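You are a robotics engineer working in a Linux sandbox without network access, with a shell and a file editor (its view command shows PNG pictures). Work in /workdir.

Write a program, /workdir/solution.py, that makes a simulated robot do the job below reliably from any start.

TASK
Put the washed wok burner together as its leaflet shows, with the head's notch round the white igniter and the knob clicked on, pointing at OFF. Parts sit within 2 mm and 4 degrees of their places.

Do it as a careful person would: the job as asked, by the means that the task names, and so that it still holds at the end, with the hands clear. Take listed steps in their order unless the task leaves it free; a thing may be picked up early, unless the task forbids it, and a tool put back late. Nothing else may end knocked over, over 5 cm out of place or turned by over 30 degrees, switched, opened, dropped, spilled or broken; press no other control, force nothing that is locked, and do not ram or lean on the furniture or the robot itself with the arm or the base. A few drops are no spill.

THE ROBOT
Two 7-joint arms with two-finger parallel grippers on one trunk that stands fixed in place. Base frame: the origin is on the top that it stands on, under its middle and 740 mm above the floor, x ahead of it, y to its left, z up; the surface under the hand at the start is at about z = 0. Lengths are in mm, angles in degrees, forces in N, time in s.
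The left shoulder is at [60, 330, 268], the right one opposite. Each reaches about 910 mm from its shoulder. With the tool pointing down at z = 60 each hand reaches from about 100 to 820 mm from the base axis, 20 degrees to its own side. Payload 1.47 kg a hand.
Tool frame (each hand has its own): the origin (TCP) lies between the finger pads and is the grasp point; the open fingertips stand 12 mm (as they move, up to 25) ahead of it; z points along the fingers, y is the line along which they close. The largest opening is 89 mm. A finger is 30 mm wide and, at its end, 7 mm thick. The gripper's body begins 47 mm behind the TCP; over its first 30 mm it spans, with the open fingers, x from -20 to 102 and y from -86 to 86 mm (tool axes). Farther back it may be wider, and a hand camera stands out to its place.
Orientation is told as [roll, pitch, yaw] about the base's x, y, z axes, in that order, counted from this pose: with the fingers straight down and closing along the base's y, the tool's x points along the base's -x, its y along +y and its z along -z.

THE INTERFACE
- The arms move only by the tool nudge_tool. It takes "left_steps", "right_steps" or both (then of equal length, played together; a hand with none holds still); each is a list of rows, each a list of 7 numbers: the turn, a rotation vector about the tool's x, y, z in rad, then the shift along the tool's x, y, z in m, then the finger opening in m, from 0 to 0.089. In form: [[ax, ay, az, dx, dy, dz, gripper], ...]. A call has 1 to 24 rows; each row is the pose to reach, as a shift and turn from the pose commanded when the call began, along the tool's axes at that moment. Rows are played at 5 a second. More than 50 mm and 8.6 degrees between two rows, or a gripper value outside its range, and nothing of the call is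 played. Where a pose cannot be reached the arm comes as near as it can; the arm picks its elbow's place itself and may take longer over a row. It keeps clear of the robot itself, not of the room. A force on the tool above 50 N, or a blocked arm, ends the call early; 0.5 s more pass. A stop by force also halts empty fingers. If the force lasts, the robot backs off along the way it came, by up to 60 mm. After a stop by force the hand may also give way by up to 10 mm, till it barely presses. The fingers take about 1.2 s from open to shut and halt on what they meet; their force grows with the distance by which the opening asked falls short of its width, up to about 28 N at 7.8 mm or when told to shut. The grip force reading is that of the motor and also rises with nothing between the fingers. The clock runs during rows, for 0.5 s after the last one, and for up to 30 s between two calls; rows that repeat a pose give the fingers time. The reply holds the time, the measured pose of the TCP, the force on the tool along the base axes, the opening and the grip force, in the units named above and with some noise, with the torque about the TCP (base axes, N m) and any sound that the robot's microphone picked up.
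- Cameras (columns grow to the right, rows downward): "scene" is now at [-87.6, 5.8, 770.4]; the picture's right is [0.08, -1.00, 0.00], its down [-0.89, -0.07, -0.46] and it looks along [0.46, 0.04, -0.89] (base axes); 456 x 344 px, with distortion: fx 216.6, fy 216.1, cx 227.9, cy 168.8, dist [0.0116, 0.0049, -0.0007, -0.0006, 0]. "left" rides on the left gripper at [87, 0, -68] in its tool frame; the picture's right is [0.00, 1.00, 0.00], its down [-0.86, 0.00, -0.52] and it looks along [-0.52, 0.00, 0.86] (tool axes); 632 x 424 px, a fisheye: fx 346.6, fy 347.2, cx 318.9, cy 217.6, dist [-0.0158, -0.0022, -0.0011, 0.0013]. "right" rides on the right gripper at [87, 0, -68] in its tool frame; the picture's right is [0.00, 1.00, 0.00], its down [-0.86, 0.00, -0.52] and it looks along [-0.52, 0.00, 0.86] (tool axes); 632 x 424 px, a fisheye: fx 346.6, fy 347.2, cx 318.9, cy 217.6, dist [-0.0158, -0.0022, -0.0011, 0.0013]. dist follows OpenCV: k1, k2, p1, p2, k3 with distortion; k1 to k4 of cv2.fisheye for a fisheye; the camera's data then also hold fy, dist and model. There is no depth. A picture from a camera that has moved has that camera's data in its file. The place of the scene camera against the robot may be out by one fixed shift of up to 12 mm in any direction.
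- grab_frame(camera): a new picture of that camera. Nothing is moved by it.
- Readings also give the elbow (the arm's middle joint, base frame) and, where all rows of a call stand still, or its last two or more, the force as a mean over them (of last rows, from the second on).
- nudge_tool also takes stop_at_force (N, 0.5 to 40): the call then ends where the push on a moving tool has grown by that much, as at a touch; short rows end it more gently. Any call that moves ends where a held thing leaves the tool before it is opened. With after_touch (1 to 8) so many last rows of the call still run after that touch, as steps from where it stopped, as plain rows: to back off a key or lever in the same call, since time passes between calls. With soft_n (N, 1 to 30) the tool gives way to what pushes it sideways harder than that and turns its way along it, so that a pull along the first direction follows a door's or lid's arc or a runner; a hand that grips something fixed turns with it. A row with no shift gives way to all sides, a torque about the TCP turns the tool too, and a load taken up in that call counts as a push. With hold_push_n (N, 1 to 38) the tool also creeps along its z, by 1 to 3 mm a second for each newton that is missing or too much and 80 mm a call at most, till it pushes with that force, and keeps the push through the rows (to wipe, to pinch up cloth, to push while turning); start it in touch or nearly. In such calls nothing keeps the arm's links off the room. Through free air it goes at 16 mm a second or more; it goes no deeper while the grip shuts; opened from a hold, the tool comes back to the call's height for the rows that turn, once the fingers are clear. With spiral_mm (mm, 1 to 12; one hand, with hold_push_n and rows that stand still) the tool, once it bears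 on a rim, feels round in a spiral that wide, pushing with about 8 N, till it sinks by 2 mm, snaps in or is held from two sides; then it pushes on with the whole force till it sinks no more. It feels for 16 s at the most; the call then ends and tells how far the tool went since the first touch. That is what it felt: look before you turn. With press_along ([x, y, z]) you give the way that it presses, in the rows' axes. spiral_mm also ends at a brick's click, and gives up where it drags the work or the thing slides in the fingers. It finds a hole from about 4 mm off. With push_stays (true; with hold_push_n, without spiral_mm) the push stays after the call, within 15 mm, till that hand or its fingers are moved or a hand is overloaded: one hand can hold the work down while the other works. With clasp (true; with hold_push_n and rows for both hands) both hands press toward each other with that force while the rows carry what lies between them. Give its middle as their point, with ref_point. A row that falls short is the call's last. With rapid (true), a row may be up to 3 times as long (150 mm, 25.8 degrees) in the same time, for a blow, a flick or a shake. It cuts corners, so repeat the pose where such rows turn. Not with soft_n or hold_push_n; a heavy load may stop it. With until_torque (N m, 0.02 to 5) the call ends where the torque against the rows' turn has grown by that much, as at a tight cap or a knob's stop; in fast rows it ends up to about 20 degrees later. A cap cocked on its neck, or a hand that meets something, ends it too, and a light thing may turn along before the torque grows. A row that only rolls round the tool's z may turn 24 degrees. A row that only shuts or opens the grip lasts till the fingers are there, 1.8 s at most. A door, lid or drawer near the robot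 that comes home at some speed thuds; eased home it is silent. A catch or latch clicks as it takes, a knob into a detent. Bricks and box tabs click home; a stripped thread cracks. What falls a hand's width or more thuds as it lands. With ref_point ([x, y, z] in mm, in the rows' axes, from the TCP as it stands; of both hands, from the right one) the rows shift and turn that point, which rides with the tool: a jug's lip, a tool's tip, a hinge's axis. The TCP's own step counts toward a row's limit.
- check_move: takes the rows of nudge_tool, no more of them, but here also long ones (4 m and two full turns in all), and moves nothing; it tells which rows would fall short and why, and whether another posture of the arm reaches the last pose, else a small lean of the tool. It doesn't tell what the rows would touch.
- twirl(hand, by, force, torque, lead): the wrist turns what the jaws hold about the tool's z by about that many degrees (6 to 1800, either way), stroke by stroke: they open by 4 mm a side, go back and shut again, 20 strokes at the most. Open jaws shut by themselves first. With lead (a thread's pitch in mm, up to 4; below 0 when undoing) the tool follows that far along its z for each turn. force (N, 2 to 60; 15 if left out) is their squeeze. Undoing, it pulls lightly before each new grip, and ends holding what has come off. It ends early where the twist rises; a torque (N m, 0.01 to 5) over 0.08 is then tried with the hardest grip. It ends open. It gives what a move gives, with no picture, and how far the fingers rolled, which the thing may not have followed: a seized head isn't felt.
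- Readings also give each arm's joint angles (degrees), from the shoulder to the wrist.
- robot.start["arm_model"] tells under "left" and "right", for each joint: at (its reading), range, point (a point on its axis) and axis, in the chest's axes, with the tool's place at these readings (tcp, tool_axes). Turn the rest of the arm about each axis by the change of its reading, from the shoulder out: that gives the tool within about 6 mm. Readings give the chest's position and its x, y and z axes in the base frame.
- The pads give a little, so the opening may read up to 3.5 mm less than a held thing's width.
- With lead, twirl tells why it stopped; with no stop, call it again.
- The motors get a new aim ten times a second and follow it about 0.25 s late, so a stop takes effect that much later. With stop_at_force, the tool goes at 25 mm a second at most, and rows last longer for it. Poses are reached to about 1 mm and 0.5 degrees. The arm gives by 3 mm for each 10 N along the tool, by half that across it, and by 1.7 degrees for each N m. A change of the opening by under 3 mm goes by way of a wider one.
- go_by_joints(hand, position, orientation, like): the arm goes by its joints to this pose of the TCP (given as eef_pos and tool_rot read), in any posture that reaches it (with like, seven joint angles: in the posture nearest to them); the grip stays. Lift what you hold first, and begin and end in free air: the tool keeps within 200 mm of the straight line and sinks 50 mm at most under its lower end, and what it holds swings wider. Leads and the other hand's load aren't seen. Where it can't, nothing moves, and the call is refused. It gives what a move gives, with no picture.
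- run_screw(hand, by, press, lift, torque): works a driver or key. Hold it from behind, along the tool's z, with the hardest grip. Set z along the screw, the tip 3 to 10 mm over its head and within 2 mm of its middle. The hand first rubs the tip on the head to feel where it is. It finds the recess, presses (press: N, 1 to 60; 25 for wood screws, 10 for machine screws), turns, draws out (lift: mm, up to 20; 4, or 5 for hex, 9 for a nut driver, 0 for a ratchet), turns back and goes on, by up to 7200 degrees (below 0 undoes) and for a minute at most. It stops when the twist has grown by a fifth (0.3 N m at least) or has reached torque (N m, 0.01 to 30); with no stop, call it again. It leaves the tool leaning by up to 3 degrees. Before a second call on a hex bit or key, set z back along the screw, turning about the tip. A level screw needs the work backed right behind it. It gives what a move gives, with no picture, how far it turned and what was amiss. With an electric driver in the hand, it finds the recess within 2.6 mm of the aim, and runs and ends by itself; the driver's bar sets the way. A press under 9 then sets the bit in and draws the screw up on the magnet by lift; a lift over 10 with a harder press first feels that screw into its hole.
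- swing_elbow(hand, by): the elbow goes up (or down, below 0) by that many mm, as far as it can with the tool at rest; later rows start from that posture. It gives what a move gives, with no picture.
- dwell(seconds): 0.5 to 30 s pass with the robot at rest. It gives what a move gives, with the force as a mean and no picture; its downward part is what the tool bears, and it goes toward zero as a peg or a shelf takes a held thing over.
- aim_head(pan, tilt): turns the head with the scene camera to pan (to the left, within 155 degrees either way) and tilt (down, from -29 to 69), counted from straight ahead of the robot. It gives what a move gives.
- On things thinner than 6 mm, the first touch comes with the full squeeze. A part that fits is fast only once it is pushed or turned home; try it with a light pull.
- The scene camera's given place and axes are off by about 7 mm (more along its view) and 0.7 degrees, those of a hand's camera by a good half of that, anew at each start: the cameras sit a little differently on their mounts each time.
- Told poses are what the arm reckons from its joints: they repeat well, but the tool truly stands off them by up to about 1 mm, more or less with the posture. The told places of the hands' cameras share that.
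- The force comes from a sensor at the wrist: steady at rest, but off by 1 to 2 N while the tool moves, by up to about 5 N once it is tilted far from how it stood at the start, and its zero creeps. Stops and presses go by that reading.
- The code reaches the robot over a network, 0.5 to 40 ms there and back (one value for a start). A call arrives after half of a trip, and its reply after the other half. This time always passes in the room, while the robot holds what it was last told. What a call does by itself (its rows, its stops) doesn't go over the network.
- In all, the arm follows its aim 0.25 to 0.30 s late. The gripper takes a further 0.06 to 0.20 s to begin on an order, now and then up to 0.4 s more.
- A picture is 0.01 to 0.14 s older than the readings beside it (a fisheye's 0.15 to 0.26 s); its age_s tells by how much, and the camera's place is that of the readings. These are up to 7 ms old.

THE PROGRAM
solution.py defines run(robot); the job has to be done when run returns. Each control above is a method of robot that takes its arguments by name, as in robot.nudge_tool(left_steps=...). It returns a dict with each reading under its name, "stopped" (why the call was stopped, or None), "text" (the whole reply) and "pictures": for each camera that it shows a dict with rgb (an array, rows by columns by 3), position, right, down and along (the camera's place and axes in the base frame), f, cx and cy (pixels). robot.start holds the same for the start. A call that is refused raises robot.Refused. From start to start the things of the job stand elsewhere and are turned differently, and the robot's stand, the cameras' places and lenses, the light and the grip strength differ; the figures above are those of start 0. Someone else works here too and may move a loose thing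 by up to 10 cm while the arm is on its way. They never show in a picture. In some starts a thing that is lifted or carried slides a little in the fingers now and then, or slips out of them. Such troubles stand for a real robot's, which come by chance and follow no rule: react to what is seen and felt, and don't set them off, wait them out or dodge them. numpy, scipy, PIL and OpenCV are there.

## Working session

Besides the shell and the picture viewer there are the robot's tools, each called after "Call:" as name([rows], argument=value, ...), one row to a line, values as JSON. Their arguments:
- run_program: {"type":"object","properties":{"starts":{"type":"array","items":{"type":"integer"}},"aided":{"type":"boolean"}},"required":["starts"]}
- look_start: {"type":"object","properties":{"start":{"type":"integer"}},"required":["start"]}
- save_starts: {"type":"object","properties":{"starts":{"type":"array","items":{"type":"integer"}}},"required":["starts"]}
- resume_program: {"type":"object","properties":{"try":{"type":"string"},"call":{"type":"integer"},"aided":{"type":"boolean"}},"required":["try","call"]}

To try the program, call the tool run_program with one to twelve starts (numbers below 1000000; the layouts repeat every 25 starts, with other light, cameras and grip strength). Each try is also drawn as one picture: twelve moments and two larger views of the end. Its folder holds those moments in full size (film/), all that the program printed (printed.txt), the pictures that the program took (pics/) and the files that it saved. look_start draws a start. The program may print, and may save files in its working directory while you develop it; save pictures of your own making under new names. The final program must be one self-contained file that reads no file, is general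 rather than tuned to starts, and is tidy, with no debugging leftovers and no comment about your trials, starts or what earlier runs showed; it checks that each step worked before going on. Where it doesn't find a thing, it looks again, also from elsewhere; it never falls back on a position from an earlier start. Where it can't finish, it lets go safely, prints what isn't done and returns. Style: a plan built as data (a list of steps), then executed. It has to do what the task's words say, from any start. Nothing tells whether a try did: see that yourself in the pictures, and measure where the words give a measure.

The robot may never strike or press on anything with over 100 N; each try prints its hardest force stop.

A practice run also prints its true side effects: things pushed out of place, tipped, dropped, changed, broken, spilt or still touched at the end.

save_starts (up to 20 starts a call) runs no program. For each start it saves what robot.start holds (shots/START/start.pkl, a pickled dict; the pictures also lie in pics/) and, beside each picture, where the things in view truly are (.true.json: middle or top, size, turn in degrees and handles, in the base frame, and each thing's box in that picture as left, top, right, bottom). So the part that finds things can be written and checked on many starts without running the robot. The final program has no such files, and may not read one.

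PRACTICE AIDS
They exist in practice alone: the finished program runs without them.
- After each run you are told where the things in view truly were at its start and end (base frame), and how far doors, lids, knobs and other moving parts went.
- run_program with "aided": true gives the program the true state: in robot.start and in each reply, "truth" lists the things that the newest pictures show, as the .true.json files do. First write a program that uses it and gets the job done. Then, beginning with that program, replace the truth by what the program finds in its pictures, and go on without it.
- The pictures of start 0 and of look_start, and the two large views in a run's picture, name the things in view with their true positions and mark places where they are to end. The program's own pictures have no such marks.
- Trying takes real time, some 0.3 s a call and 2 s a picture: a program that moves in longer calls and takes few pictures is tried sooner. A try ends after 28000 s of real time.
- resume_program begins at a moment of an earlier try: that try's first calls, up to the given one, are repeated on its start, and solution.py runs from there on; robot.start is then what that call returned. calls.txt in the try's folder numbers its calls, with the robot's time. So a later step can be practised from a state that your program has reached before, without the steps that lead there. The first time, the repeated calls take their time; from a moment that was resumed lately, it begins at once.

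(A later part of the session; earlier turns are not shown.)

Call:
resume_program(try="020_start51", call=148, aided=true)

```text
start 51: the program crashed; ended at 394 s after 102 calls; force stops 0; side effects: none; picture: runs/024_start51/film.png
truly, at the start (base frame, mm): wok burner body middle [343.0, 94.0, 44.0], turned -90.0 degrees; drip pan middle [425.0, -137.0, 17.0], turned -88.0 degrees; burner head middle [259.0, -132.0, 26.0], turned 2.0 degrees; large brass flame ring middle [210.0, 533.0, 16.0], turned -19.0 degrees; black ring cover middle [175.0, 367.0, 11.0], turned 93.0 degrees; small brass flame crown middle [468.0, 364.0, 17.0], turned 165.0 degrees; small black burner cap middle [299.0, 312.0, 14.0], turned -7.0 degrees; square iron grate middle [504.0, 520.0, 32.0], turned 165.0 degrees; iron wok ring middle [452.0, -393.0, 24.0], turned -58.0 degrees; gas knob middle [263.0, -219.0, 23.0], turned -152.0 degrees; burner board middle [358.0, -227.0, 5.0], turned -88.0 degrees; wok burner leaflet middle [642.0, 90.0, 133.0], turned -90.0 degrees; grate board middle [366.0, 432.0, 5.0], turned -91.0 degrees
truly, at the end (base frame, mm): wok burner body middle [343.0, 94.0, 44.0], turned -90.0 degrees; drip pan middle [360.0, 95.0, 63.0], turned -117.0 degrees; burner head middle [360.0, 93.0, 72.0], turned -88.0 degrees; large brass flame ring middle [361.0, 94.0, 84.0], turned -33.0 degrees; black ring cover middle [366.0, 223.0, 45.0], turned 31.0 degrees; small brass flame crown middle [468.0, 364.0, 17.0], turned 165.0 degrees; small black burner cap middle [299.0, 312.0, 14.0], turned -7.0 degrees; square iron grate middle [504.0, 520.0, 32.0], turned 165.0 degrees; iron wok ring middle [452.0, -393.0, 24.0], turned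 -58.0 degrees; gas knob middle [263.0, -219.0, 23.0], turned -152.0 degrees; grate board middle [366.0, 432.0, 5.0], turned -91.0 degrees
(np.float64(0.4650281539872875), '020_start51/p034')
Trying again with the black ring cover, as it slipped out of the fingers.
Traceback (most recent call last):
  File "solution.py", line 1694, in run
    job.fit_part(FITTINGS[3])
    ~~~~~~~~~~~~^^^^^^^^^^^^^
  File "solution.py", line 1572, in fit_part
    hand = self.pick(fitting, shunned)
  File "solution.py", line 1405, in pick
    hand, hold, tool = self.approach(fitting, shunned)
                       ~~~~~~~~~~~~~^^^^^^^^^^^^^^^^^^
  File "solution.py", line 1378, in approach
    view = view or self.search(part, known.frame[:3, 3] if known else None)
                   ~~~~~~~~~~~^^^^^^^^^^^^^^^^^^^^^^^^^^^^^^^^^^^^^^^^^^^^^
  File "solution.py", line 1280, in search
    raise Lost(f'the {part.name} is not to be found')
<run_path>.Lost: the black ring cover is not to be found
```

```bash
cd /workdir && ls && ls dev && wc -l dev/*.py && cat dev/parts.py
```

```text
dev
pics
runs
shots
solution.py
start0
base0.py
build.py
camlib.py
col.py
crop.py
devtools.py
edit.py
finding.py
id2.py
id3.py
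id4.py
id_body.py
id_parts.py
ident.py
job.py
kin.py
kin_test.py
mont.py
motion.py
motion_old.py
parts.py
reach.py
restore.py
show.py
solids.py
t_cal.py
t_find.py
t_like.py
t_plan.py
vision.py
x3.py
x4.py
x5.py
x6.py
x7.py
x8.py
x9.py
    62 dev/base0.py
    12 dev/build.py
    26 dev/camlib.py
    30 dev/col.py
    14 dev/crop.py
    45 dev/devtools.py
     8 dev/edit.py
   122 dev/finding.py
    23 dev/id2.py
    13 dev/id3.py
    29 dev/id4.py
    16 dev/id_body.py
    44 dev/id_parts.py
   112 dev/ident.py
   552 dev/job.py
   150 dev/kin.py
    15 dev/kin_test.py
    19 dev/mont.py
   312 dev/motion.py
   225 dev/motion_old.py
   115 dev/parts.py
    35 dev/reach.py
    12 dev/restore.py
    33 dev/show.py
   147 dev/solids.py
    26 dev/t_cal.py
    22 dev/t_find.py
     8 dev/t_like.py
    40 dev/t_plan.py
   217 dev/vision.py
    23 dev/x3.py
    80 dev/x4.py
    91 dev/x5.py
    19 dev/x6.py
    16 dev/x7.py
    16 dev/x8.py
    11 dev/x9.py
  2740 total
from motion import *
# ---------------------------------------------------------------- the burner and its parts

CELL = 2.0
QUARTERS = [turn(2, angle) for angle in (0, 90, 180, 270)]
PLATE_HEIGHT, BOARD_HEIGHT = 55.0, 9.0
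SPINDLE = shift(-123.6, -60.1)
NOTCH = [(25, -4.2), (52, -9.2), (52, 9.2), (25, 4.2)]
SLOTS = [[(-66, -5), (66, -5), (66, 5), (-66, 5)], [(-5, -66), (5, -66), (5, 66), (-5, 66)]]


class Part:
    """How a piece of the burner looks. A loose part's frame lies under its middle."""

    def __init__(self, name, stuff, solids, level, period=0, yaws=(0,), turn_step=None, tilts=(), spacing=2.0):
        self.name, self.stuff, self.shape = name, stuff, Shape(solids, spacing)
        self.level = level      # the height of its widest section
        self.period = period    # the turn after which it looks the same; 0 for a round part
        self.tilts = tilts      # how it may lean when it lies across a board's edge
        reaches, heights = np.linalg.norm(self.shape.points[:, :2], axis=1), self.shape.points[:, 2]
        self.radius, self.height, self.foot = reaches.max(), heights.max(), reaches[heights < heights.min() + 1].max()
        steps = np.arange(-self.radius // CELL - 7, self.radius // CELL + 8) * CELL
        steps = steps - steps.mean()
        section = np.stack(np.broadcast_arrays(steps[:, None], steps, level), -1)
        self.stencils = {}      # for each yaw, where the section lies and where its surroundings do
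        for yaw in yaws:
            gap = self.shape.gap(apply(turn(2, -yaw), section))
            self.stencils[yaw] = [np.float32(zone / zone.sum()) for zone in (gap < 0.8, (gap > 5) & (gap < 13))]
        self.turn_step, self.marks = turn_step, None
        if turn_step:           # the edges that show how a nearly round part is turned
            self.marks = Shape(solids, 1.0)
            circling = np.cross(UP, unit(self.marks.points * (1, 1, 0)))
            self.marks.keep(abs((circling * self.marks.directions).sum(1)) < 0.9)

    def doubt(self, mm, tilt, yaw):
        return doubt(mm, (tilt, tilt, yaw if self.period else 0.01))


# The body's frame lies on its top plate in the burner's middle, with x toward the back, as OFF is seen from the knob.
BODY = Part('burner body', RED,
            [box(-153.5, 102.5, -108.5, 108.5, -50, -2.2, RED), tube(37.8, 40.2, 0, 6, STEEL), tube(40.2, 41.5, 0, 3, STEEL),
             tube(22, 25.7, 0, 11.8, STEEL), Solid(2.8, 0, 30.8, WHITE, shift(-33)), Solid(2.9, 0, 13, BRASS, SPINDLE),
             Solid(3.8, 0, 0.5, BRASS)]
            + [box(-8.3, 8.3, -8.3, 8.3, 0, 5.7, STEEL, q @ shift(80, 80), [box(-5.7, 5.7, -5.7, 5.7, 0, 5.7)]) for q in QUARTERS],
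            -12, 360, range(-60, 61, 3))
FIXTURES = Shape(BODY.shape.solids, 1.2)    # the body without its plate's rounded edges, which shift with the light
FIXTURES.keep(FIXTURES.points[:, 2] > -1)
PAN = Part('drip pan', STEEL, [tube(43.2, 74.6, 0, 1.8, STEEL), tube(72.3, 74.6, 1.8, 14.7, STEEL)], 1.7, tilts=(4,))
HEAD = Part('burner head', STEEL,
            [Solid(20.5, 0, 14.1, STEEL), Solid(50.8, 14.1, 21.6, STEEL, cuts=[Solid(NOTCH, 14.1, 21.6)]),
             tube(48.5, 50.8, 21.6, 27.5, STEEL, [NOTCH]), Solid(9.6, 21.6, 32.7, STEEL)],
            21, 360, turn_step=3, tilts=(17,))
RING = Part('brass flame ring', BRASS, [tube(38.7, 46.85, 0, 12.2, BRASS)], 7, tilts=(9,))
COVER = Part('black ring cover', IRON, [tube(38.1, 51.3, 6, 9.4, IRON), tube(48.5, 51.3, 0, 6, IRON)], 7, tilts=(7,))
CROWN = Part('brass flame crown', BRASS, [tube(10.95, 16.8, 0, 15.4, BRASS)], 9, tilts=(20, 29), spacing=1.2)
CAP = Part('black burner cap', IRON, [Solid(21.5, 5, 8.4, IRON), tube(18.5, 21.5, 0, 5, IRON)], 7, tilts=(16,), spacing=1.2)
GRATE = Part('square grate', IRON,
             [s for q in QUARTERS for s in (
                 box(76.3, 83.7, 76.3, 83.7, 0, 19.3, IRON, q), box(76.3, 83.7, -83.7, 83.7, 19.3, 25.7, IRON, q),
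                 box(76.3, 83.7, -3.7, 3.7, 25.7, 44.8, IRON, q), box(44.2, 83.7, -3.7, 3.7, 44.8, 54.3, IRON, q))],
             22, 90, range(0, 90, 4), tilts=(3,), spacing=3.0)
WOK_RING = Part('wok ring', IRON,
                [tube(60, 64.9, 0, 7, IRON, SLOTS), tube(60, 64.9, 7, 17.2, IRON)]
                + [Solid([(58, 17.2), (64.9, 17.2), (64.9, 29.5), (62.5, 29.5)], -2.9, 2.9, IRON, q @ turn(0, 90)) for q in QUARTERS],
                10, 90, turn_step=1.5, tilts=(7,))
KNOB = Part('gas knob', PLASTIC,
            [Solid(17.8, 0, 13, PLASTIC), box(-15.5, 15.2, -5.4, 5.4, 13, 27.5, PLASTIC),
             box(2, 15.2, -1.65, 1.65, 27.5, 27.9, WHITE)],
            10, 360, turn_step=5, tilts=(18,), spacing=1.2)


class Hold:
    """A way to take a part, closing along its radius, with the fingertips' lowest corner at a spot.

    The tool may lean in the plane of its pads, or pry across it; it then grips deeper, and the part tips to the pads.
    """

    def __init__(self, spot, width, slack, lean, pry, cost):
        side, spot = np.copysign(1, lean), spot @ shift(z=-width * abs(np.sin(np.radians(pry))))
        leaning = (shift(side * max(6, 15 - abs(lean) / 2)) @ turn(1, lean) @ pose(TOOL_DOWN)
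                   @ shift(15 * side, 0, -finger_reach(width)))
        self.frame, self.grip = spot @ turn(0, pry) @ leaning, spot @ leaning   # the tool on the part, coming and shut
        self.height, self.width, self.slack = spot[2, 3], width, slack
        self.cost = cost + abs(lean) / 4 + (pry / 4) ** 2


def holds(radius, height, width, angles=range(0, 360, 15), leans=(0,), pries=(0,), places=(np.eye(4),), cost=0.0):
    """Holds this far out and this high, at some angles round a part, with the fingers coming wide or narrow."""
    return [Hold(place @ turn(2, angle) @ shift(0, radius, height) @ turn(2, flip), width, slack, lean, pry, cost + risk)
            for place, angle, flip, lean, pry, (slack, risk)
            in product(places, angles, (0, 180) if radius else (0,), leans, pries, ((15, 0), (7, 5)))]


class Fitting:
    """How one part goes on: its seat in the body's frame, what guides it and over how many mm, and how to hold it."""

    def __init__(self, part, seat, host, depth, ways, clicks=False):
        self.part, self.seat, self.host, self.depth, self.holds, self.clicks = part, seat, host, depth, ways, clicks


SLIGHT, STEEP, PRIES = (0, -12, 12, -24, 24), (0, -12, 12, -24, 24, -36, 36, -46, 46), (0, -8, 8)
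FITTINGS = [
    Fitting(PAN, np.eye(4), BODY, 6, holds(72.8, 4, 4.3, pries=PRIES)),
    Fitting(HEAD, turn(2, 180), BODY, 17,    # held, if it can be, with the notch toward the camera
            holds(0, 23.5, 20, range(135, 226, 9), SLIGHT) + holds(0, 23.5, 20, range(-120, 121, 15), SLIGHT, cost=12)),
    Fitting(RING, shift(z=22), HEAD, 6, holds(41.5, 4.5, 11.1, pries=PRIES + (-15, 15))),
    Fitting(COVER, shift(z=29), RING, 6, holds(43.2, 4.3, 15.8, pries=PRIES + (-15, 15))),
    Fitting(CROWN, shift(z=22), HEAD, 11, holds(0, 4, 34, leans=STEEP)),
    Fitting(CAP, shift(z=31.3), CROWN, 5, holds(0, 2, 42.9, leans=SLIGHT)),
    Fitting(GRATE, np.eye(4), BODY, 6, holds(64, 41.5, 39.5, range(0, 360, 90))),
    Fitting(WOK_RING, shift(z=48), GRATE, 7, holds(61.5, 2.5, 6.6, (28, 45, 62), pries=PRIES, places=QUARTERS)),
    Fitting(KNOB, SPINDLE @ shift(z=2.4), BODY, 12,
            holds(0, 15, 11.9, (0, 180), STEEP) + holds(0, 2.5, 35.6, leans=STEEP, cost=4), clicks=True),
]
SEATS = {fitting.part: fitting.seat for fitting in FITTINGS}
```

```bash
cd /workdir && cat runs/024_start51/log.txt | cut -c1-260 | head -120
```

```text
[148 p0] == black ring cover 148 241.1
[148 p0]   choose right cost 15.6 hold cost 4.0 up 0.0 yaw -120 tilt 5
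[151 p1]   recognise black ring cover 1 0.86 at [175.8 368.2   6.2] t6.3 y0.1 | ERR [0.2 1.2 0.2] yaw 0.0 true tilt 6
[151 p1]   choose right cost 14.6 hold cost 4.0 up 0.0 yaw -120 tilt 4
[158 p2]   recognise black ring cover 2 0.84 at [175.5 368.4   6.3] t6.5 y-0.2 | ERR [-0.1  1.4  0.3] yaw 0.0 true tilt 6
[158 p2]   choose right cost 15.0 hold cost 4.0 up 0.0 yaw -120 tilt 4
[161 p2]   down [ 0.17  0.08 -0.22 -0.08 -0.18 -0.05]
[162 p2]   gripped 16.4 15.8
[166 p3]   held 0.19 change [ 7.06  2.06  1.98 -0.1  -3.98  0.  ] at [182.3 369.4 113.1] t5.6 y-0.1 | ERR [ -4. -16.  11.] yaw 0.0 true tilt 35
[167 p3] STOPPED go_by_joints stopped (right hand): the held thing left the tool; the commanded pose is now the measured one
[167 p3] TROUBLE it slipped out of the fingers
[173 p4]   burner [0.75 0.75] [ 0.14 -0.05  0.02 -0.01  0.02 -0.01] [[0.0, 0.5], [0.6, -0.4], [1.0, -0.3]]
[173 p4]   check 1 0.33 [ 8.3  10.83  6.01  0.  ] at [366.5 101.2  94.8] t6.1 y29.3 | ERR [  -0.  -121.7   54.8] yaw 0.0 true tilt 43
[176 p5]   burner [0.69 0.69] [-0.18 -0.26  0.03  0.14  0.03 -0.04] [[0.1, 0.4], [0.5, -0.4], [1.1, -0.3]]
[176 p5]   check 2 0.28 [ 1.85 -6.15  3.77  0.  ] at [358.7  96.8  77.9] t3.7 y29.3 | ERR [  -6.9 -126.2   37.8] yaw 0.0 true tilt 43
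[180 p6]   burner [0.79 0.79] [ 0.03  0.06 -0.07  0.01 -0.1   0.03] [[0.0, 0.4], [0.6, -0.7], [1.3, -0.3]]
[180 p6]   check 3 0.22 [ 4.19 -5.75  3.79  0.  ] at [356.2  96.8  78.3] t3.7 y29.3 | ERR [  -9.9 -126.5   38.2] yaw 0.0 true tilt 43
[180 p6] == black ring cover 180 294.0
[180 p6]   choose left cost 3.0 hold cost 0.0 up 0.0 yaw -151 tilt 0
[185 p7]   recognise black ring cover 1 0.34 at [349.8 111.5  62.3] t5.9 y29.3 | ERR [ -16.2 -112.    22.3] yaw 0.0 true tilt 43
[188 p8]   search black ring cover 0.05 at [347.1 270.1   6.1] t6.3 y0.0 | ERR [-18.5  46.7 -33.9] yaw 0.0 true tilt 43
[192 p9]   search black ring cover 0.04 at [356.3 303.5   0. ] t0.0 y0.0 | ERR [ -9.7  80.5 -40. ] yaw 0.0 true tilt 43
[199 p11]   search black ring cover 0.28 at [367.7 213.3   8.8] t5.6 y0.1 | ERR [  1.2  -9.5 -31.3] yaw 0.0 true tilt 43
[203 p12]   recognise black ring cover 1 0.21 at [364.3 218.1   0. ] t0.0 y0.1 | ERR [ -1.7  -4.9 -40. ] yaw 0.0 true tilt 43
[203 p12]   search black ring cover 0.21 at [367.3 212.9   8.9] t5.6 y0.1 | ERR [  1.1  -9.7 -31.1] yaw 0.0 true tilt 43
[206 p13]   recognise black ring cover 1 0.21 at [364.3 218.1   0. ] t0.0 y0.1 | ERR [ -1.7  -4.9 -40. ] yaw 0.0 true tilt 43
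[206 p13]   search black ring cover 0.01 at [464.7 514.1  -0. ] t0.0 y-0.0 | ERR [ 98.7 291.1 -40. ] yaw 0.0 true tilt 43
[209 p14]   search black ring cover 0.02 at [464.4 491.6   9. ] t0.0 y-0.0 | ERR [ 98.4 268.6 -31. ] yaw 0.0 true tilt 43
[213 p15]   search black ring cover 0.09 at [ 472.7 -385.8    6.1] t9.0 y-0.1 | ERR [ 106.2 -608.2  -33.9] yaw 0.0 true tilt 43
[216 p16]   search black ring cover 0.02 at [ 453.5 -389.     9. ] t0.0 y0.0 | ERR [  87.5 -612.   -31. ] yaw 0.0 true tilt 43
[220 p17]   search black ring cover 0.31 at [361.8 207.4   7.3] t7.9 y-0.1 | ERR [ -4.  -14.9 -32.7] yaw 0.0 true tilt 43
[223 p18]   recognise black ring cover 1 0.28 at [319.4 206.8   6.3] t8.9 y-0.1 | ERR [-46.5 -15.4 -33.7] yaw 0.0 true tilt 43
[223 p18]   search black ring cover 0.2 at [363.8 206.7   0. ] t0.0 y0.0 | ERR [ -2.2 -16.3 -40. ] yaw 0.0 true tilt 43
[226 p19]   recognise black ring cover 1 0.21 at [366.7 214.2   9. ] t0.0 y-0.0 | ERR [  0.7  -8.8 -31. ] yaw 0.0 true tilt 43
[229 p20]   search black ring cover 0.27 at [352.5 202.9   5.8] t11.2 y-0.1 | ERR [-13.3 -19.1 -34.3] yaw 0.0 true tilt 43
[232 p21]   recognise black ring cover 1 0.26 at [365.7 216.9   5.9] t7.5 y-0.1 | ERR [ -0.6  -5.6 -34.1] yaw 0.0 true tilt 43
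[232 p21]   search black ring cover 0.25 at [353.2 203.6   6.1] t11.4 y-0.1 | ERR [-12.6 -18.5 -34. ] yaw 0.0 true tilt 43
[235 p22]   recognise black ring cover 1 0.24 at [366.9 216.9   6. ] t7.3 y-0.1 | ERR [  0.5  -5.6 -34. ] yaw 0.0 true tilt 43
[238 p23]   search black ring cover 0.08 at [533.5 488.3   9.1] t0.0 y-0.0 | ERR [167.5 265.3 -30.9] yaw 0.0 true tilt 43
[238 p23]   search black ring cover 0.02 at [347.4 258.5   0. ] t0.0 y-0.0 | ERR [-18.6  35.5 -40. ] yaw 0.0 true tilt 43
[246 p25]   search black ring cover 0.0 at [-36.9  69.    0. ] t0.0 y0.0 | ERR [-402.9 -154.   -40. ] yaw 0.0 true tilt 43
[250 p26]   search black ring cover 0.15 at [372.3 202.7  -0.1] t0.0 y0.0 | ERR [  6.3 -20.3 -40.1] yaw 0.0 true tilt 43
```

```bash
cd /workdir && cat dev/job.py
```

```text
from finding import *
# ---------------------------------------------------------------- the job

FINGER_ROOM = 1.7       # the least gap between a finger and anything but the part that it holds
SEAT_ROOM = 1.2         # the same on the burner, which is seen more exactly
MOST_DROP = 6.0         # how far above its seat a part may be let go
TOUCH = 4.0             # the force that counts as a touch
RELEASE = 6.0           # how far the fingers open to let go
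MOST_TIPPING = 22.0     # how far a part may tip in the fingers before it is taken anew
LEAST_SHARE = 0.35      # of a part's edges that a picture has to bear out
ASIDES = (0, -0.5, 0.5, -1, 1, -2, 2, -3, 3, -4.5, 4.5, 6)
FLOOR = Shape([Solid(150, -10, 0)])


def wedge(foot, middle):
    """The space of the leaflet, which leans back behind the burner."""
    return Thing(Shape([Solid([(0, 0), (200, 0), (200, 270), (95, 270)], -300, 300, HIDDEN, turn(0, 90))]), shift(foot, middle))


class Job:
    """What is known of the burner and its parts, and the steps that put it together."""

    def __init__(self, robot):
        self.rig = Rig(robot)
        self.room, self.hands = self.rig.room, self.rig.hands
        self.stands = [Thing(Shape([Solid(65, 0, 12), Solid(48, 0, 270)]), shift(*hand.chain.shoulder[:2]))
                       for hand in self.hands.values()] + [Thing(Shape([Solid(55, 0, 60), Solid(30, 0, 700)]), shift(10))]
        self.body = None        # the body's frame
        self.fitted = {}        # part: its frame in the body's
        self.loose = {}         # part: where it was last seen
        self.views = []         # pictures of the table from before anything was moved

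    # ------------------------------------------------------------ the scene

    def assembly(self, body=None):
        body = self.body if body is None else body
        return [Thing(BODY.shape, body)] + [Thing(part.shape, body @ frame) for part, frame in self.fitted.items()]

    def scenery(self, without=None):
        return (self.stands + [self.room.tall['leaflet']] + self.assembly()
                + [thing for part, thing in self.loose.items() if part is not without])

    def update_room(self):
        """Notes how much space the burner takes with all that lies on it, fitted or not."""
        drums, back = [Solid(40, 0, 31)], inverse(self.body)
        for part, frame in [*self.fitted.items(), *((part, back @ thing.frame) for part, thing in self.loose.items())]:
            if frame[2, 3] > -15:
                top = apply(frame, part.shape.points)[:, 2].max()
                drums.append(Solid(part.radius, 0, top, frame=shift(*frame[:2, 3])))
        self.room.tall['burner'] = Thing(Shape(drums), self.body)
        self.ceiling = self.body[2, 3] + max(drum.high for drum in drums) + 18

    def note(self, part, thing):
        """Notes where a loose part lies, or with None that it lies there no more."""
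        self.loose.pop(part, None)
        if thing:
            self.loose[part] = thing
        self.update_room()

    def use(self, hand):
        hand.other.park()
        return hand

    def vantage(self, target, yaw, slant, reach, hands, leeway):
        """The hand and the posture that come nearest to a wished view with little strain."""
        wishes = []
        for (rank, hand), aside, extra, steeper in product(enumerate(hands), ASIDES, (0, 25, 55, 90), (0, 0.5, 1)):
            side = (hand.bearing(target) if yaw is None else yaw) + aside * leeway
            tool = camera_at(target, side, slant * (1 - steeper), reach + extra)
            wishes.append((2 * rank + hand.stretch(tool) + aside ** 2 + (extra / 30) ** 2 + 16 * steeper, hand, tool))
        best = np.inf, hands[0], None
        for cost, hand, tool in sorted(wishes, key=lambda entry: entry[0]):
            if cost < best[0]:
                joints, strain = hand.best_posture(tool, OPEN)
                best = min(best, (cost + strain, hand, joints), key=lambda entry: entry[0])
        return best[1:]

    def look_at(self, target, yaw, slant, reach, favourite=None, only=False, leeway=30.0):
        """Looks at a place from about this side and this far, with a hand that can; yaw None leaves the side free."""
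        own = favourite or min(self.hands.values(), key=lambda hand: hand.stretch(shift(*target)) + hand.parked / 2)
        for _ in range(3):
            hand, joints = self.vantage(target, yaw, slant, reach, [own] if only else [own, own.other], leeway)
            with suppress(Trouble):
                self.use(hand).travel(joints)
                return hand.look()
        raise Trouble('no hand gets a view of the place')

    # ------------------------------------------------------------ getting to know the place

    def find_body(self):
        """Finds the body roughly, and with it what the arms have to keep clear of at first."""
        view = View(self.rig.robot.start['pictures']['scene'])
        for pan in (0, 25, -25, None):
            found = spot(view, BODY, PLATE_HEIGHT, [])
            if found:
                break
            if pan is None:
                raise Trouble('the burner is not in sight')
            self.rig.call('aim_head', pan=pan, tilt=60)
            view = View(self.rig.robot.grab_frame(camera='scene')['pictures']['scene'])
        self.body = found[0][1]
        edge = bare_table_ends([view], [], np.arange(200, 700, 4.0), np.arange(400, 1000, 4.0), 1, 0.12)
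        self.room.left_wall = max(self.room.left_wall, edge - 35)
        self.room.tall['leaflet'] = wedge(self.body[0, 3] + 120, self.body[1, 3])
        self.update_room()

    def place_body(self, hand, aside=0):
        """Finds the body anew from high above where it was; gives the view."""
        middle = self.body[:3, 3]
        view = self.look_at(middle, hand.bearing(middle) + aside, 10, 330, hand, True)
        spots = [frame for _, frame in spot(view, BODY, PLATE_HEIGHT, [], middle, 120)[:1]]
        found = locate_body(view, [self.body] + spots, 36)
        LOG('rough body', hand.side, found[:3, 3], yaw_of(found))  #dev
        self.body = levelled(found, PLATE_HEIGHT)
        self.update_room()
        return view

    def calibrate_camera(self, side):
        """Finds the body exactly, and how a hand's camera really sits, from views all round."""
        hand = self.hands[side]
        for aside in (0, 30, -30):
            view, middle = self.place_body(hand, aside), self.body[:3, 3]
            views = [self.look_at(middle, hand.bearing(middle) + aside / 2 + yaw, slant, 210, hand, True, 15)
                     for yaw, slant in ((45, 15), (135, 35), (-45, 35), (-135, 15))]
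            mount, body, share = calibrate(views, self.body)
            LOG('calibrated', side, share, TW(mount), 'body', body[:3, 3], yaw_of(body), tilt_of(body))  #dev
            if share > 0.5:
                view.frame, hand.mount, self.body = view.told @ mount, mount, body
                self.views += [view] + views
                return self.update_room()
        raise Trouble(f'the {side} camera does not make out the burner')

    def measure_room(self):
        scenery, middle = self.assembly(), self.body[1, 3]
        edge = bare_table_ends(self.views, scenery, np.arange(200, 700, 4.0), np.arange(400, 1000, 4.0), 1, 0.25)
        foot = bare_table_ends(self.views, scenery, np.arange(self.body[0, 3] + 100, 740, 3.0),
                               np.arange(middle - 120, middle + 120, 4.0), 0, 0.7)
        self.room.left_wall = max(self.room.left_wall, edge + 5)
        self.room.tall['leaflet'] = wedge(foot - 3, middle)
        LOG('room', self.room.left_wall, foot)  #dev

    def survey_views(self):
        """Vantage points that between them show the whole table: target, yaw and slant."""
        y = self.body[1, 3]
        return [entry for side in (-1, 1) for entry in (
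            ((330, y + side * 250, 0), 180, 0), ((370, y + side * 450, 0), side * 90, 15))]

    def survey(self):
        """Looks over the table and notes where the parts lie."""
        views = [self.look_at(target, yaw, slant, 420) for target, yaw, slant in self.survey_views()]
        self.views += views
        self.measure_room()
        found = [(*entry, fitting.part) for fitting in FITTINGS for entry in self.candidates(views, fitting.part)]
        for merit, thing, part in sorted(found, key=lambda entry: -entry[0]):
            LOG('  survey', part.name, round(merit, 2), ERR(part, thing))  #dev
            if merit > 0.2 and part not in self.loose and not self.taken(part, thing.frame):
                self.note(part, thing)

    # ------------------------------------------------------------ finding a part

    def taken(self, part, frame):
        """Whether a place is that of another part of much the same colour, which could be mistaken for this one."""
        return any(other is not part and (other.stuff == BRASS) == (part.stuff == BRASS)
                   and np.hypot(*(thing.frame - frame)[:2, 3]) < 20 for other, thing in self.loose.items())

    def lies(self, part, frame):
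        """The heights on which a part may lie at a place, and how it may lean."""
        x, y, _ = apply(inverse(self.body), frame[:3, 3])
        if max(abs(x + 25) - 128, abs(y) - 108) > 0:
            return (0.0, BOARD_HEIGHT), part.tilts
        tops = {0.0} | {round(f[2, 3] + p.height) for p, f in self.fitted.items() if np.hypot(x, y) < p.radius + part.foot}
        if np.hypot(*(SEATS[part][:2, 3] - (x, y))) < 15:
            tops.add(SEATS[part][2, 3])
        return self.body[2, 3] + np.array(sorted(tops)), (8, 16)

    def candidates(self, views, part, bases=(BOARD_HEIGHT / 2,)):
        """Places in some pictures that look like a part, each with its merit, which is less far from the burner."""
        scenery, tried, found = self.scenery(part), [], []
        spots = [(likeness * ramp(distance(frame, self.body), 950, 650), frame, view)
                 for view in views for base in bases for likeness, frame in spot(view, part, base, scenery)]
        spots.sort(key=lambda entry: -entry[0])
        for likeness, frame, view in spots:
            fresh = all(distance(frame, other) > 20 for other in tried) and not self.taken(part, frame)
            if fresh and len(tried) < 3 and likeness > 0.55 * max([0.4] + [merit for merit, _ in found]):
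                tried.append(frame)
                thing, share = examine([view], part, frame, scenery, *self.lies(part, frame))
                found.append((likeness * share, thing))
                if likeness * share > 0.55:
                    break
        return found

    def search(self, part, near):
        """Looks for a part, first round a place and then all over the table."""
        stops = [] if near is None else [((*near[:2], 20), None, 15, 330)]
        stops += [(target, yaw + aside, slant + more, 420 - 3 * more)
                  for aside, more in ((0, 0), (60, 15)) for target, yaw, slant in self.survey_views()]
        stops += [((x, self.body[1, 3] + y, 0), 180, 20, 380) for x, y in ((330, 0), (150, 0), (150, -450), (150, 450))]
        for target, yaw, slant, reach in stops:
            try:
                view = self.look_at(target, yaw, slant, reach)
            except Trouble:
                continue
            found = self.candidates([view], part, (BOARD_HEIGHT / 2, PLATE_HEIGHT + 12))
            for merit, thing in sorted(found, key=lambda entry: -entry[0]):
                LOG('  search', part.name, round(merit, 2), ERR(part, thing))  #dev
                self.note(part, thing)
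                view = self.study(part) if merit > 0.2 else None
                if view:
                    return view
        self.note(part, None)
        raise Lost(f'the {part.name} is not to be found')

    def close_view(self, part, frame, yaw, favourite=None):
        return self.look_at(frame[:3, 3] + UP * part.level, yaw, 32, 170 + part.radius / 2, favourite)

    def study(self, part, yaw=None, favourite=None):
        """Takes a close look at where a part should be; gives the view if it is there."""
        with suppress(Trouble):
            view = self.close_view(part, self.loose[part].frame, yaw, favourite)
            return view if self.recognise(part, [view]) else None

    def recognise(self, part, views):
        """Finds a part's pose from close views, the first of which is the newest."""
        known, scenery = self.loose[part], self.scenery(part)
        thing, share = examine(views, part, known.frame, scenery, *self.lies(part, known.frame))
        if share < 0.55:
            spots = spot(views[0], part, known.frame[2, 3], scenery, known.frame[:3, 3], 110)
            for _, frame in [entry for entry in spots if not self.taken(part, entry[1])][:2]:
                other = examine(views, part, frame, scenery, *self.lies(part, frame))
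                thing, share = max((thing, share), other, key=lambda entry: entry[1])
        LOG('  recognise', part.name, len(views), round(share, 2), ERR(part, thing))  #dev
        if share > LEAST_SHARE:
            self.note(part, thing)
        return share > LEAST_SHARE

    # ------------------------------------------------------------ planning a hold

    def leeway(self, things, tool, widths, room=FINGER_ROOM, most=4):
        """How far the tool has to stay above a pose for the fingers to be clear; None if that is too far."""
        return next((up for up in np.arange(0, most + 0.1, 0.5) if hand_gap(things, shift(z=up) @ tool, widths) > room), None)

    def seating(self, fitting, hand, grip, width):
        """The best way to seat a part that is held so: cost, turn about its axis, and height to let go at."""
        options, things = [(np.inf, None, None)], self.assembly() + [self.room.tall['leaflet']]
        for angle in range(0, 360, fitting.part.period or 15):
            tool = self.body @ fitting.seat @ turn(2, angle) @ grip
            options.append((hand.best_posture(tool, width, True)[1], angle, tool))
        best = options[0]
        for strain, angle, tool in sorted(options, key=lambda entry: entry[0]):
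            if strain >= best[0]:
                return best
            drop = self.leeway(things, tool, (width, width + RELEASE), SEAT_ROOM, MOST_DROP)
            if drop is not None:
                high = shift(z=self.ceiling - (self.body @ fitting.seat)[2, 3]) @ tool
                cramped = max(0, 5 - hand_gap(things, shift(z=drop) @ tool, (width + RELEASE,))) / 2
                cost = strain + drop + cramped + hand.best_posture(high, width)[1]
                best = min(best, (cost, angle, drop), key=lambda entry: entry[0])

    def hover(self, tool):
        """The pose above a hold from which the open hand looks at the part."""
        return tool @ shift(z=-(max(CLUTTER_HEIGHT + 28, tool[2, 3] + 35) - tool[2, 3] + 22) / -tool[2, 2])

    def choose(self, fitting, shunned, only=None):
        """The hand, the hold and the tool pose that take a part with the least strain and with room for the fingers.
< truncated lines 265-275 >
...append((hold.cost + avoided + hand.stretch(tool), 0, len(options), hand, hold, 0))
        heapq.heapify(options)
        while options:
            cost, stage, number, hand, hold, up = heapq.heappop(options)
            tool, widths = frame @ shift(z=up) @ hold.frame, (hold.width, hold.width + hold.slack)
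            if stage == 0:
                cost += hand.best_posture(tool, widths[1], True)[1]
            elif stage == 1:
                cost += hand.best_posture(self.hover(tool), OPEN)[1]
            elif stage == 2:
                key = hand, (inverse(hold.grip)[:3, 0 if part.period else 2:].round(1) + 0.0).tobytes()
                if key not in seatings:
                    seatings[key] = self.seating(fitting, hand, hold.grip, hold.width)[0]
                cost += seatings[key]
            elif stage == 3:
                up = self.leeway(things + floor, tool, widths)
                room = min(hand_gap(things, tool @ shift(z=-back), widths[1:]) for back in (12, 30, 60))
                cost += np.inf if up is None or room < FINGER_ROOM else 2 * up + max(0, 10 - room) / 2
            else:
                LOG('  choose', hand.side, 'cost %.1f hold cost %.1f up %.1f' % (cost, hold.cost, up), 'yaw %.0f tilt %.0f' % (yaw_of(tool @ pose(TOOL_DOWN)), tilt_of(tool)))  #dev
                hand.last_choice = tool
                return hand, hold, tool
            if np.isfinite(cost):
                heapq.heappush(options, (cost, stage + 1, number, hand, hold, up))
        raise Trouble('no hand can take it as it lies')

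    # ------------------------------------------------------------ picking up

    def approach(self, fitting, shunned):
        """Brings an open hand over a part whose pose two close views agree on; gives the hand, hold and tool pose."""
        part = fitting.part
        for _ in range(4):
            known = self.loose.get(part)
            view = known and self.study(part, *self.side_view(fitting, shunned))
            view = view or self.search(part, known.frame[:3, 3] if known else None)
            for _ in range(3):
                hand, hold, planned = self.choose(fitting, shunned)
                self.use(hand).travel(hand.best_posture(self.hover(planned), OPEN)[0])
                newest = hand.look()
                if not self.recognise(part, [newest, view]):
                    self.recognise(part, [newest])
                    break
                near = [(hand, other) for other in fitting.holds if other.width == hold.width
                        and alike(planned, self.loose[part].frame @ other.frame, 15, 12)]
                with suppress(Trouble):
                    if near:
                        return self.choose(fitting, shunned, near)
        raise Trouble('it does not stay put')

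    def side_view(self, fitting, shunned):
        """The side to study a part from, across the way in which a hand is likely to come, and that hand."""
        try:
            hand, _, tool = self.choose(fitting, shunned)
        except Trouble:
            return None, None
        yaw = yaw_of(tool @ pose(TOOL_DOWN))
        return yaw + np.copysign(80, wrap(hand.bearing(tool[:3, 3]) - yaw)), hand

    def pick(self, fitting, shunned):
        """Takes a part and lifts it; gives the hand that has it."""
        part = fitting.part
        hand, hold, tool = self.approach(fitting, shunned)
        shunned.append(tool)
        hand.order = hold.width + hold.slack
        hand.move(tool @ shift(z=-part.height - 12), step=10)
        hand.grip(hand.order)
        hand.move(tool, step=4, stop_at_force=TOUCH)
        LOG('  down', TW(inverse(tool) @ hand.tool))  #dev
        if not alike(hand.tool, tool, np.clip(part.height - hold.height - 4, 3, 7), 4):
            raise Trouble('the fingers met something beside it')
        hand.grip(0)
        LOG('  gripped', hand.width, hold.width)  #dev
        if abs(hand.width - hold.width) > 3:
            raise Trouble('the fingers missed it')
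        hand.take(part, inverse(hand.tool) @ self.loose[part].frame @ hold.frame @ inverse(hold.grip))
        hand.hold, hand.origin = hold, None
        self.note(part, None)
        hand.move(hand.aim @ shift(z=-10), step=5)
        hand.rise(self.ceiling)
        hand.origin = hand.joints
        self.watch_load(hand, hand.look(), self.scenery())
        return hand

    def watch_load(self, hand, view, scenery):
        """Checks that a hand still has its part, and finds how that sits in the fingers."""
        hand.check_load()
        thing, share = follow([view], hand.part, Thing(hand.part.shape, hand.tool @ hand.held), scenery, hand.pinch)
        LOG('  held', round(share, 2), 'change', TW(inverse(hand.tool @ hand.held) @ thing.frame), ERR(hand.part, thing))  #dev
        if share > 0.25:
            hand.take(hand.part, inverse(hand.tool) @ thing.frame)
        if tilt_of(hand.hold.grip @ inverse(hand.tool) @ thing.frame) > MOST_TIPPING:
            raise Trouble('it has tipped in the fingers')

    # ------------------------------------------------------------ putting on

    def watch_burner(self, view, scenery):
        """The body's frame as a view shows it; also notes how the parts on it, or the whole burner, have shifted."""
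        slid, spread = Thing(BODY.shape, self.body), doubt((1.5, 1.5, 0.7), (0.15, 0.15, 0.4))
        slide(view, slid, scenery + self.assembly()[1:], 9.6)
        guesses = [self.assembly(), self.assembly(slid.frame)]
        shares = [fit([view], [(things, spread)], scenery, COARSE[1:])[1][things[0]][0] for things in guesses]
        if max(shares) < 0.2:
            raise Moved('the burner is not where it stood')
        things = guesses[int(shares[1] > shares[0] + 0.05)]
        things[0].shape = FIXTURES
        fit([view], [(things, spread / 2)], scenery)
        body = things[0].frame
        if self.fitted:
            fit([view], [([thing], part.doubt((0.5, 0.5, 0.01), 0.01, 0.5)) for part, thing in zip(self.fitted, things[1:])],
                scenery + things[:1], FINE[2:])
            self.fitted = {part: levelled(inverse(body) @ thing.frame, SEATS[part][2, 3])
                           for part, thing in zip(self.fitted, things[1:])}
        LOG('  burner', np.round(shares, 2), TW(inverse(self.body) @ body), [f[:2, 3].round(1).tolist() for f in self.fitted.values()])  #dev
        if distance(body, self.body) > 3:
            self.body = levelled(body, PLATE_HEIGHT)
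            self.update_room()
        return body

    def goal(self, fitting, pull):
        """Where a part goes in the body's frame: between its true place (pull 0) and the middle of its guide (1)."""
        host = self.fitted.get(fitting.host, np.eye(4))
        twist = wrap(yaw_of(host), 90) if fitting.host is GRATE else 0
        return shift(*pull * host[:2, 3]) @ fitting.seat @ turn(2, pull * twist)

    def misfit(self, fitting, frame):
        """How a part at this frame in the body's is out of its place: sideways, upward, by tilt and by turn."""
        off, period = inverse(fitting.seat) @ frame, fitting.part.period
        return np.array([np.hypot(*off[:2, 3]), off[2, 3], tilt_of(off), abs(wrap(yaw_of(off), period)) if period else 0])

    def sight(self, hand):
        """Looks at the held part and the burner together; gives the body's frame."""
        view = hand.look()
        self.watch_load(hand, view, self.scenery())
        return self.watch_burner(view, [Thing(hand.part.shape, hand.tool @ hand.held)])

    def put_on(self, fitting, hand):
        """Carries a part over its seat and lowers it in by eye and by touch; tells whether it went home."""
        part = fitting.part
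        _, angle, drop = self.seating(fitting, hand, inverse(hand.held), hand.width)
        if angle is None:
            raise Trouble('it cannot go on as it is held')

        def tool_at(height, pull=0.3, aside=(0, 0)):
            return body @ shift(*aside, height) @ self.goal(fitting, pull) @ turn(2, angle) @ inverse(hand.held)
        body, aside, asides = self.body, (0, 0), cycle([(0, 0), (1, 0), (-0.5, 0.9), (-0.5, -0.9)])
        hand.travel(hand.best_posture(tool_at(self.ceiling - (body @ fitting.seat)[2, 3]), hand.width)[0])
        for tries, limit in enumerate(np.linspace(0.9, 1.8, 7)):
            if tries:
                hand.move(shift(z=fitting.depth + 3) @ hand.aim, step=5)
            hand.move(tool_at(fitting.depth + 14), step=5, stop_at_force=2 * TOUCH)
            body = self.sight(hand)
            hand.move(tool_at(fitting.depth + 3, 1, aside), step=5, stop_at_force=2 * TOUCH)
            LOG('  entry', TW(inverse(hand.aim) @ hand.tool))  #dev
            drop = self.leeway(self.assembly(body), tool_at(0), (hand.width, hand.width + RELEASE), SEAT_ROOM, MOST_DROP)
            drop = MOST_DROP if drop is None else drop
            hand.move(tool_at(drop or -2), step=2, stop_at_force=TOUCH)
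            LOG('  felt', self.misfit(fitting, inverse(body) @ hand.tool @ hand.held))  #dev
            if fitting.clicks and self.click_on(hand, distance(tool_at(0), hand.tool)):
                return True
            body = self.sight(hand)
            good = self.misfit(fitting, inverse(body) @ hand.tool @ hand.held) < (limit, max(drop + 1.2, 2.6), 3, limit + 0.8)
            LOG('  lowered', 'drop', drop, 'seen', self.misfit(fitting, inverse(body) @ hand.tool @ hand.held), hand.reading('ft_force'))  #dev
            if good.all() and not fitting.clicks:
                return True
            aside = (0, 0) if good[1] else next(asides)
        return False

    def click_on(self, hand, short):
        """Feels a held part onto its pin and presses it home; tells whether it then withstands a light pull."""
        if short > 3 or self.rig.reply.get('heard') != 'snap':
            hand.press(12, spiral_mm=4)
        fast = hand.move(shift(z=4) @ hand.aim, step=0.4, stop_at_force=2)
        LOG('  click', short, bool(fast), hand.reading('ft_force'))  #dev
        return bool(fast) and self.rig.reply.get('heard') != 'pop'

    def let_go(self, hand):
        """Opens the fingers a little, draws back and notes where a part was left."""
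        if hand.part:
            frame = hand.tool @ hand.held
            fall = max(0, frame[2, 3] - max(self.lies(hand.part, frame)[0]))
            self.note(hand.part, Thing(hand.part.shape, shift(z=-fall) @ frame))
        hand.take(None)
        if hand.order == 0:
            hand.grip(hand.width + RELEASE)
        if hand.tool[2, 3] < self.ceiling + 20:
            hand.move(hand.aim @ shift(z=-20), step=5)
        hand.rise(max(CLUTTER_HEIGHT + 18, self.ceiling * (distance(hand.tool, self.body) < 260)))
        if hand.order < OPEN:
            hand.grip(OPEN)

    def check(self, fitting, limit, hand=None):
        """Tells whether a part that was let go sits in its place, seen first from the hand above it, then from other sides."""
        part, views = fitting.part, []
        facing = yaw_of(hand.tool @ pose(TOOL_DOWN)) if hand else 180
        thing = Thing(part.shape, levelled(self.loose[part].frame, (self.body @ fitting.seat)[2, 3]))
        limits = (limit + 3 * fitting.clicks, 1.8, 3, 2.8)     # a part that has clicked on is centred by its pin
        for aside in (0, 110, -110):
            views.append(self.close_view(part, self.body @ fitting.seat, facing + aside) if aside or not hand else hand.look())
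            body = self.watch_burner(views[-1], [thing])
            views[-1].frame = self.body @ inverse(body) @ views[-1].frame
            found, share = follow(views, part, thing, self.scenery(part), thing.frame)
            out = self.misfit(fitting, inverse(self.body) @ found.frame)
            LOG('  check', len(views), round(share, 2), out, ERR(part, found))  #dev
            if share > LEAST_SHARE and (abs(out) < limits).all() and (aside or part is not HEAD):
                self.fitted[part] = levelled(inverse(self.body) @ found.frame, fitting.seat[2, 3])
                self.note(part, None)
                return True
            if share > LEAST_SHARE:
                self.note(part, found)
        return False

    def set_down(self, hand):
        """After a mishap: takes back whatever the hand still holds, lowers it till it rests, and clears the hand."""
        with suppress(Trouble):
            if hand.part and hand.has_load() and hand.origin is not None:
                hand.rise(self.ceiling)
                hand.travel(hand.origin)
        with suppress(Trouble):
            if hand.part and hand.has_load():
                hand.move(shift(z=-(hand.tool @ hand.held)[2, 3]) @ hand.aim, step=10, stop_at_force=TOUCH)
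        self.let_go(hand)

    def fit_part(self, fitting):
        """Picks a part up, puts it on and checks it, as often as it takes."""
        part, shunned, limit = fitting.part, [], 1.5
        for _ in range(12):
            try:
                LOG('==', part.name, self.rig.calls, self.rig.reply['time_s'])  #dev
                hand = self.pick(fitting, shunned)
                home = self.put_on(fitting, hand)
                self.let_go(hand)
                if (home or not fitting.clicks) and self.check(fitting, limit, hand):
                    return
                limit = min(limit + 0.2, 2.0)
            except Lost:
                raise
            except Trouble as trouble:
                print(f'Trying again with the {part.name}, as {trouble}.')
                LOG('TROUBLE', trouble)  #dev
                self.clear_hands()
                if isinstance(trouble, Moved):
                    self.place_body(hand)
                near = part in self.loose and distance(self.loose[part].frame, self.body @ fitting.seat) < 8
                if near and not fitting.clicks and self.check(fitting, min(limit + 0.2, 2.0)):
                    return
        raise Trouble(f'the {part.name} does not go on')

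    def clear_hands(self):
        for hand in self.hands.values():
            if not hand.parked:
                self.set_down(hand)

    def withdraw(self):
        for hand in self.hands.values():
            hand.park()


PLAN = [('find the burner', Job.find_body),
        ('calibrate the left camera', Job.calibrate_camera, 'left'),
        ('calibrate the right camera', Job.calibrate_camera, 'right'),
        ('find the parts', Job.survey),
        *[(f'put on the {fitting.part.name}', Job.fit_part, fitting) for fitting in FITTINGS],
        ('take the hands away', Job.withdraw)]


def run(robot):
    job = Job(robot)
    DEV(job)  #dev
    for number, (title, action, *arguments) in enumerate(PLAN):
        try:
            action(job, *arguments)
            LOG('done:', title)  #dev
        except (Trouble, robot.Refused) as trouble:
            print(f'Stopped, as {trouble}. Not done:', '; '.join(step[0] for step in PLAN[number:]))
            with suppress(Trouble, robot.Refused):
                job.clear_hands()
                job.withdraw()
            return
```

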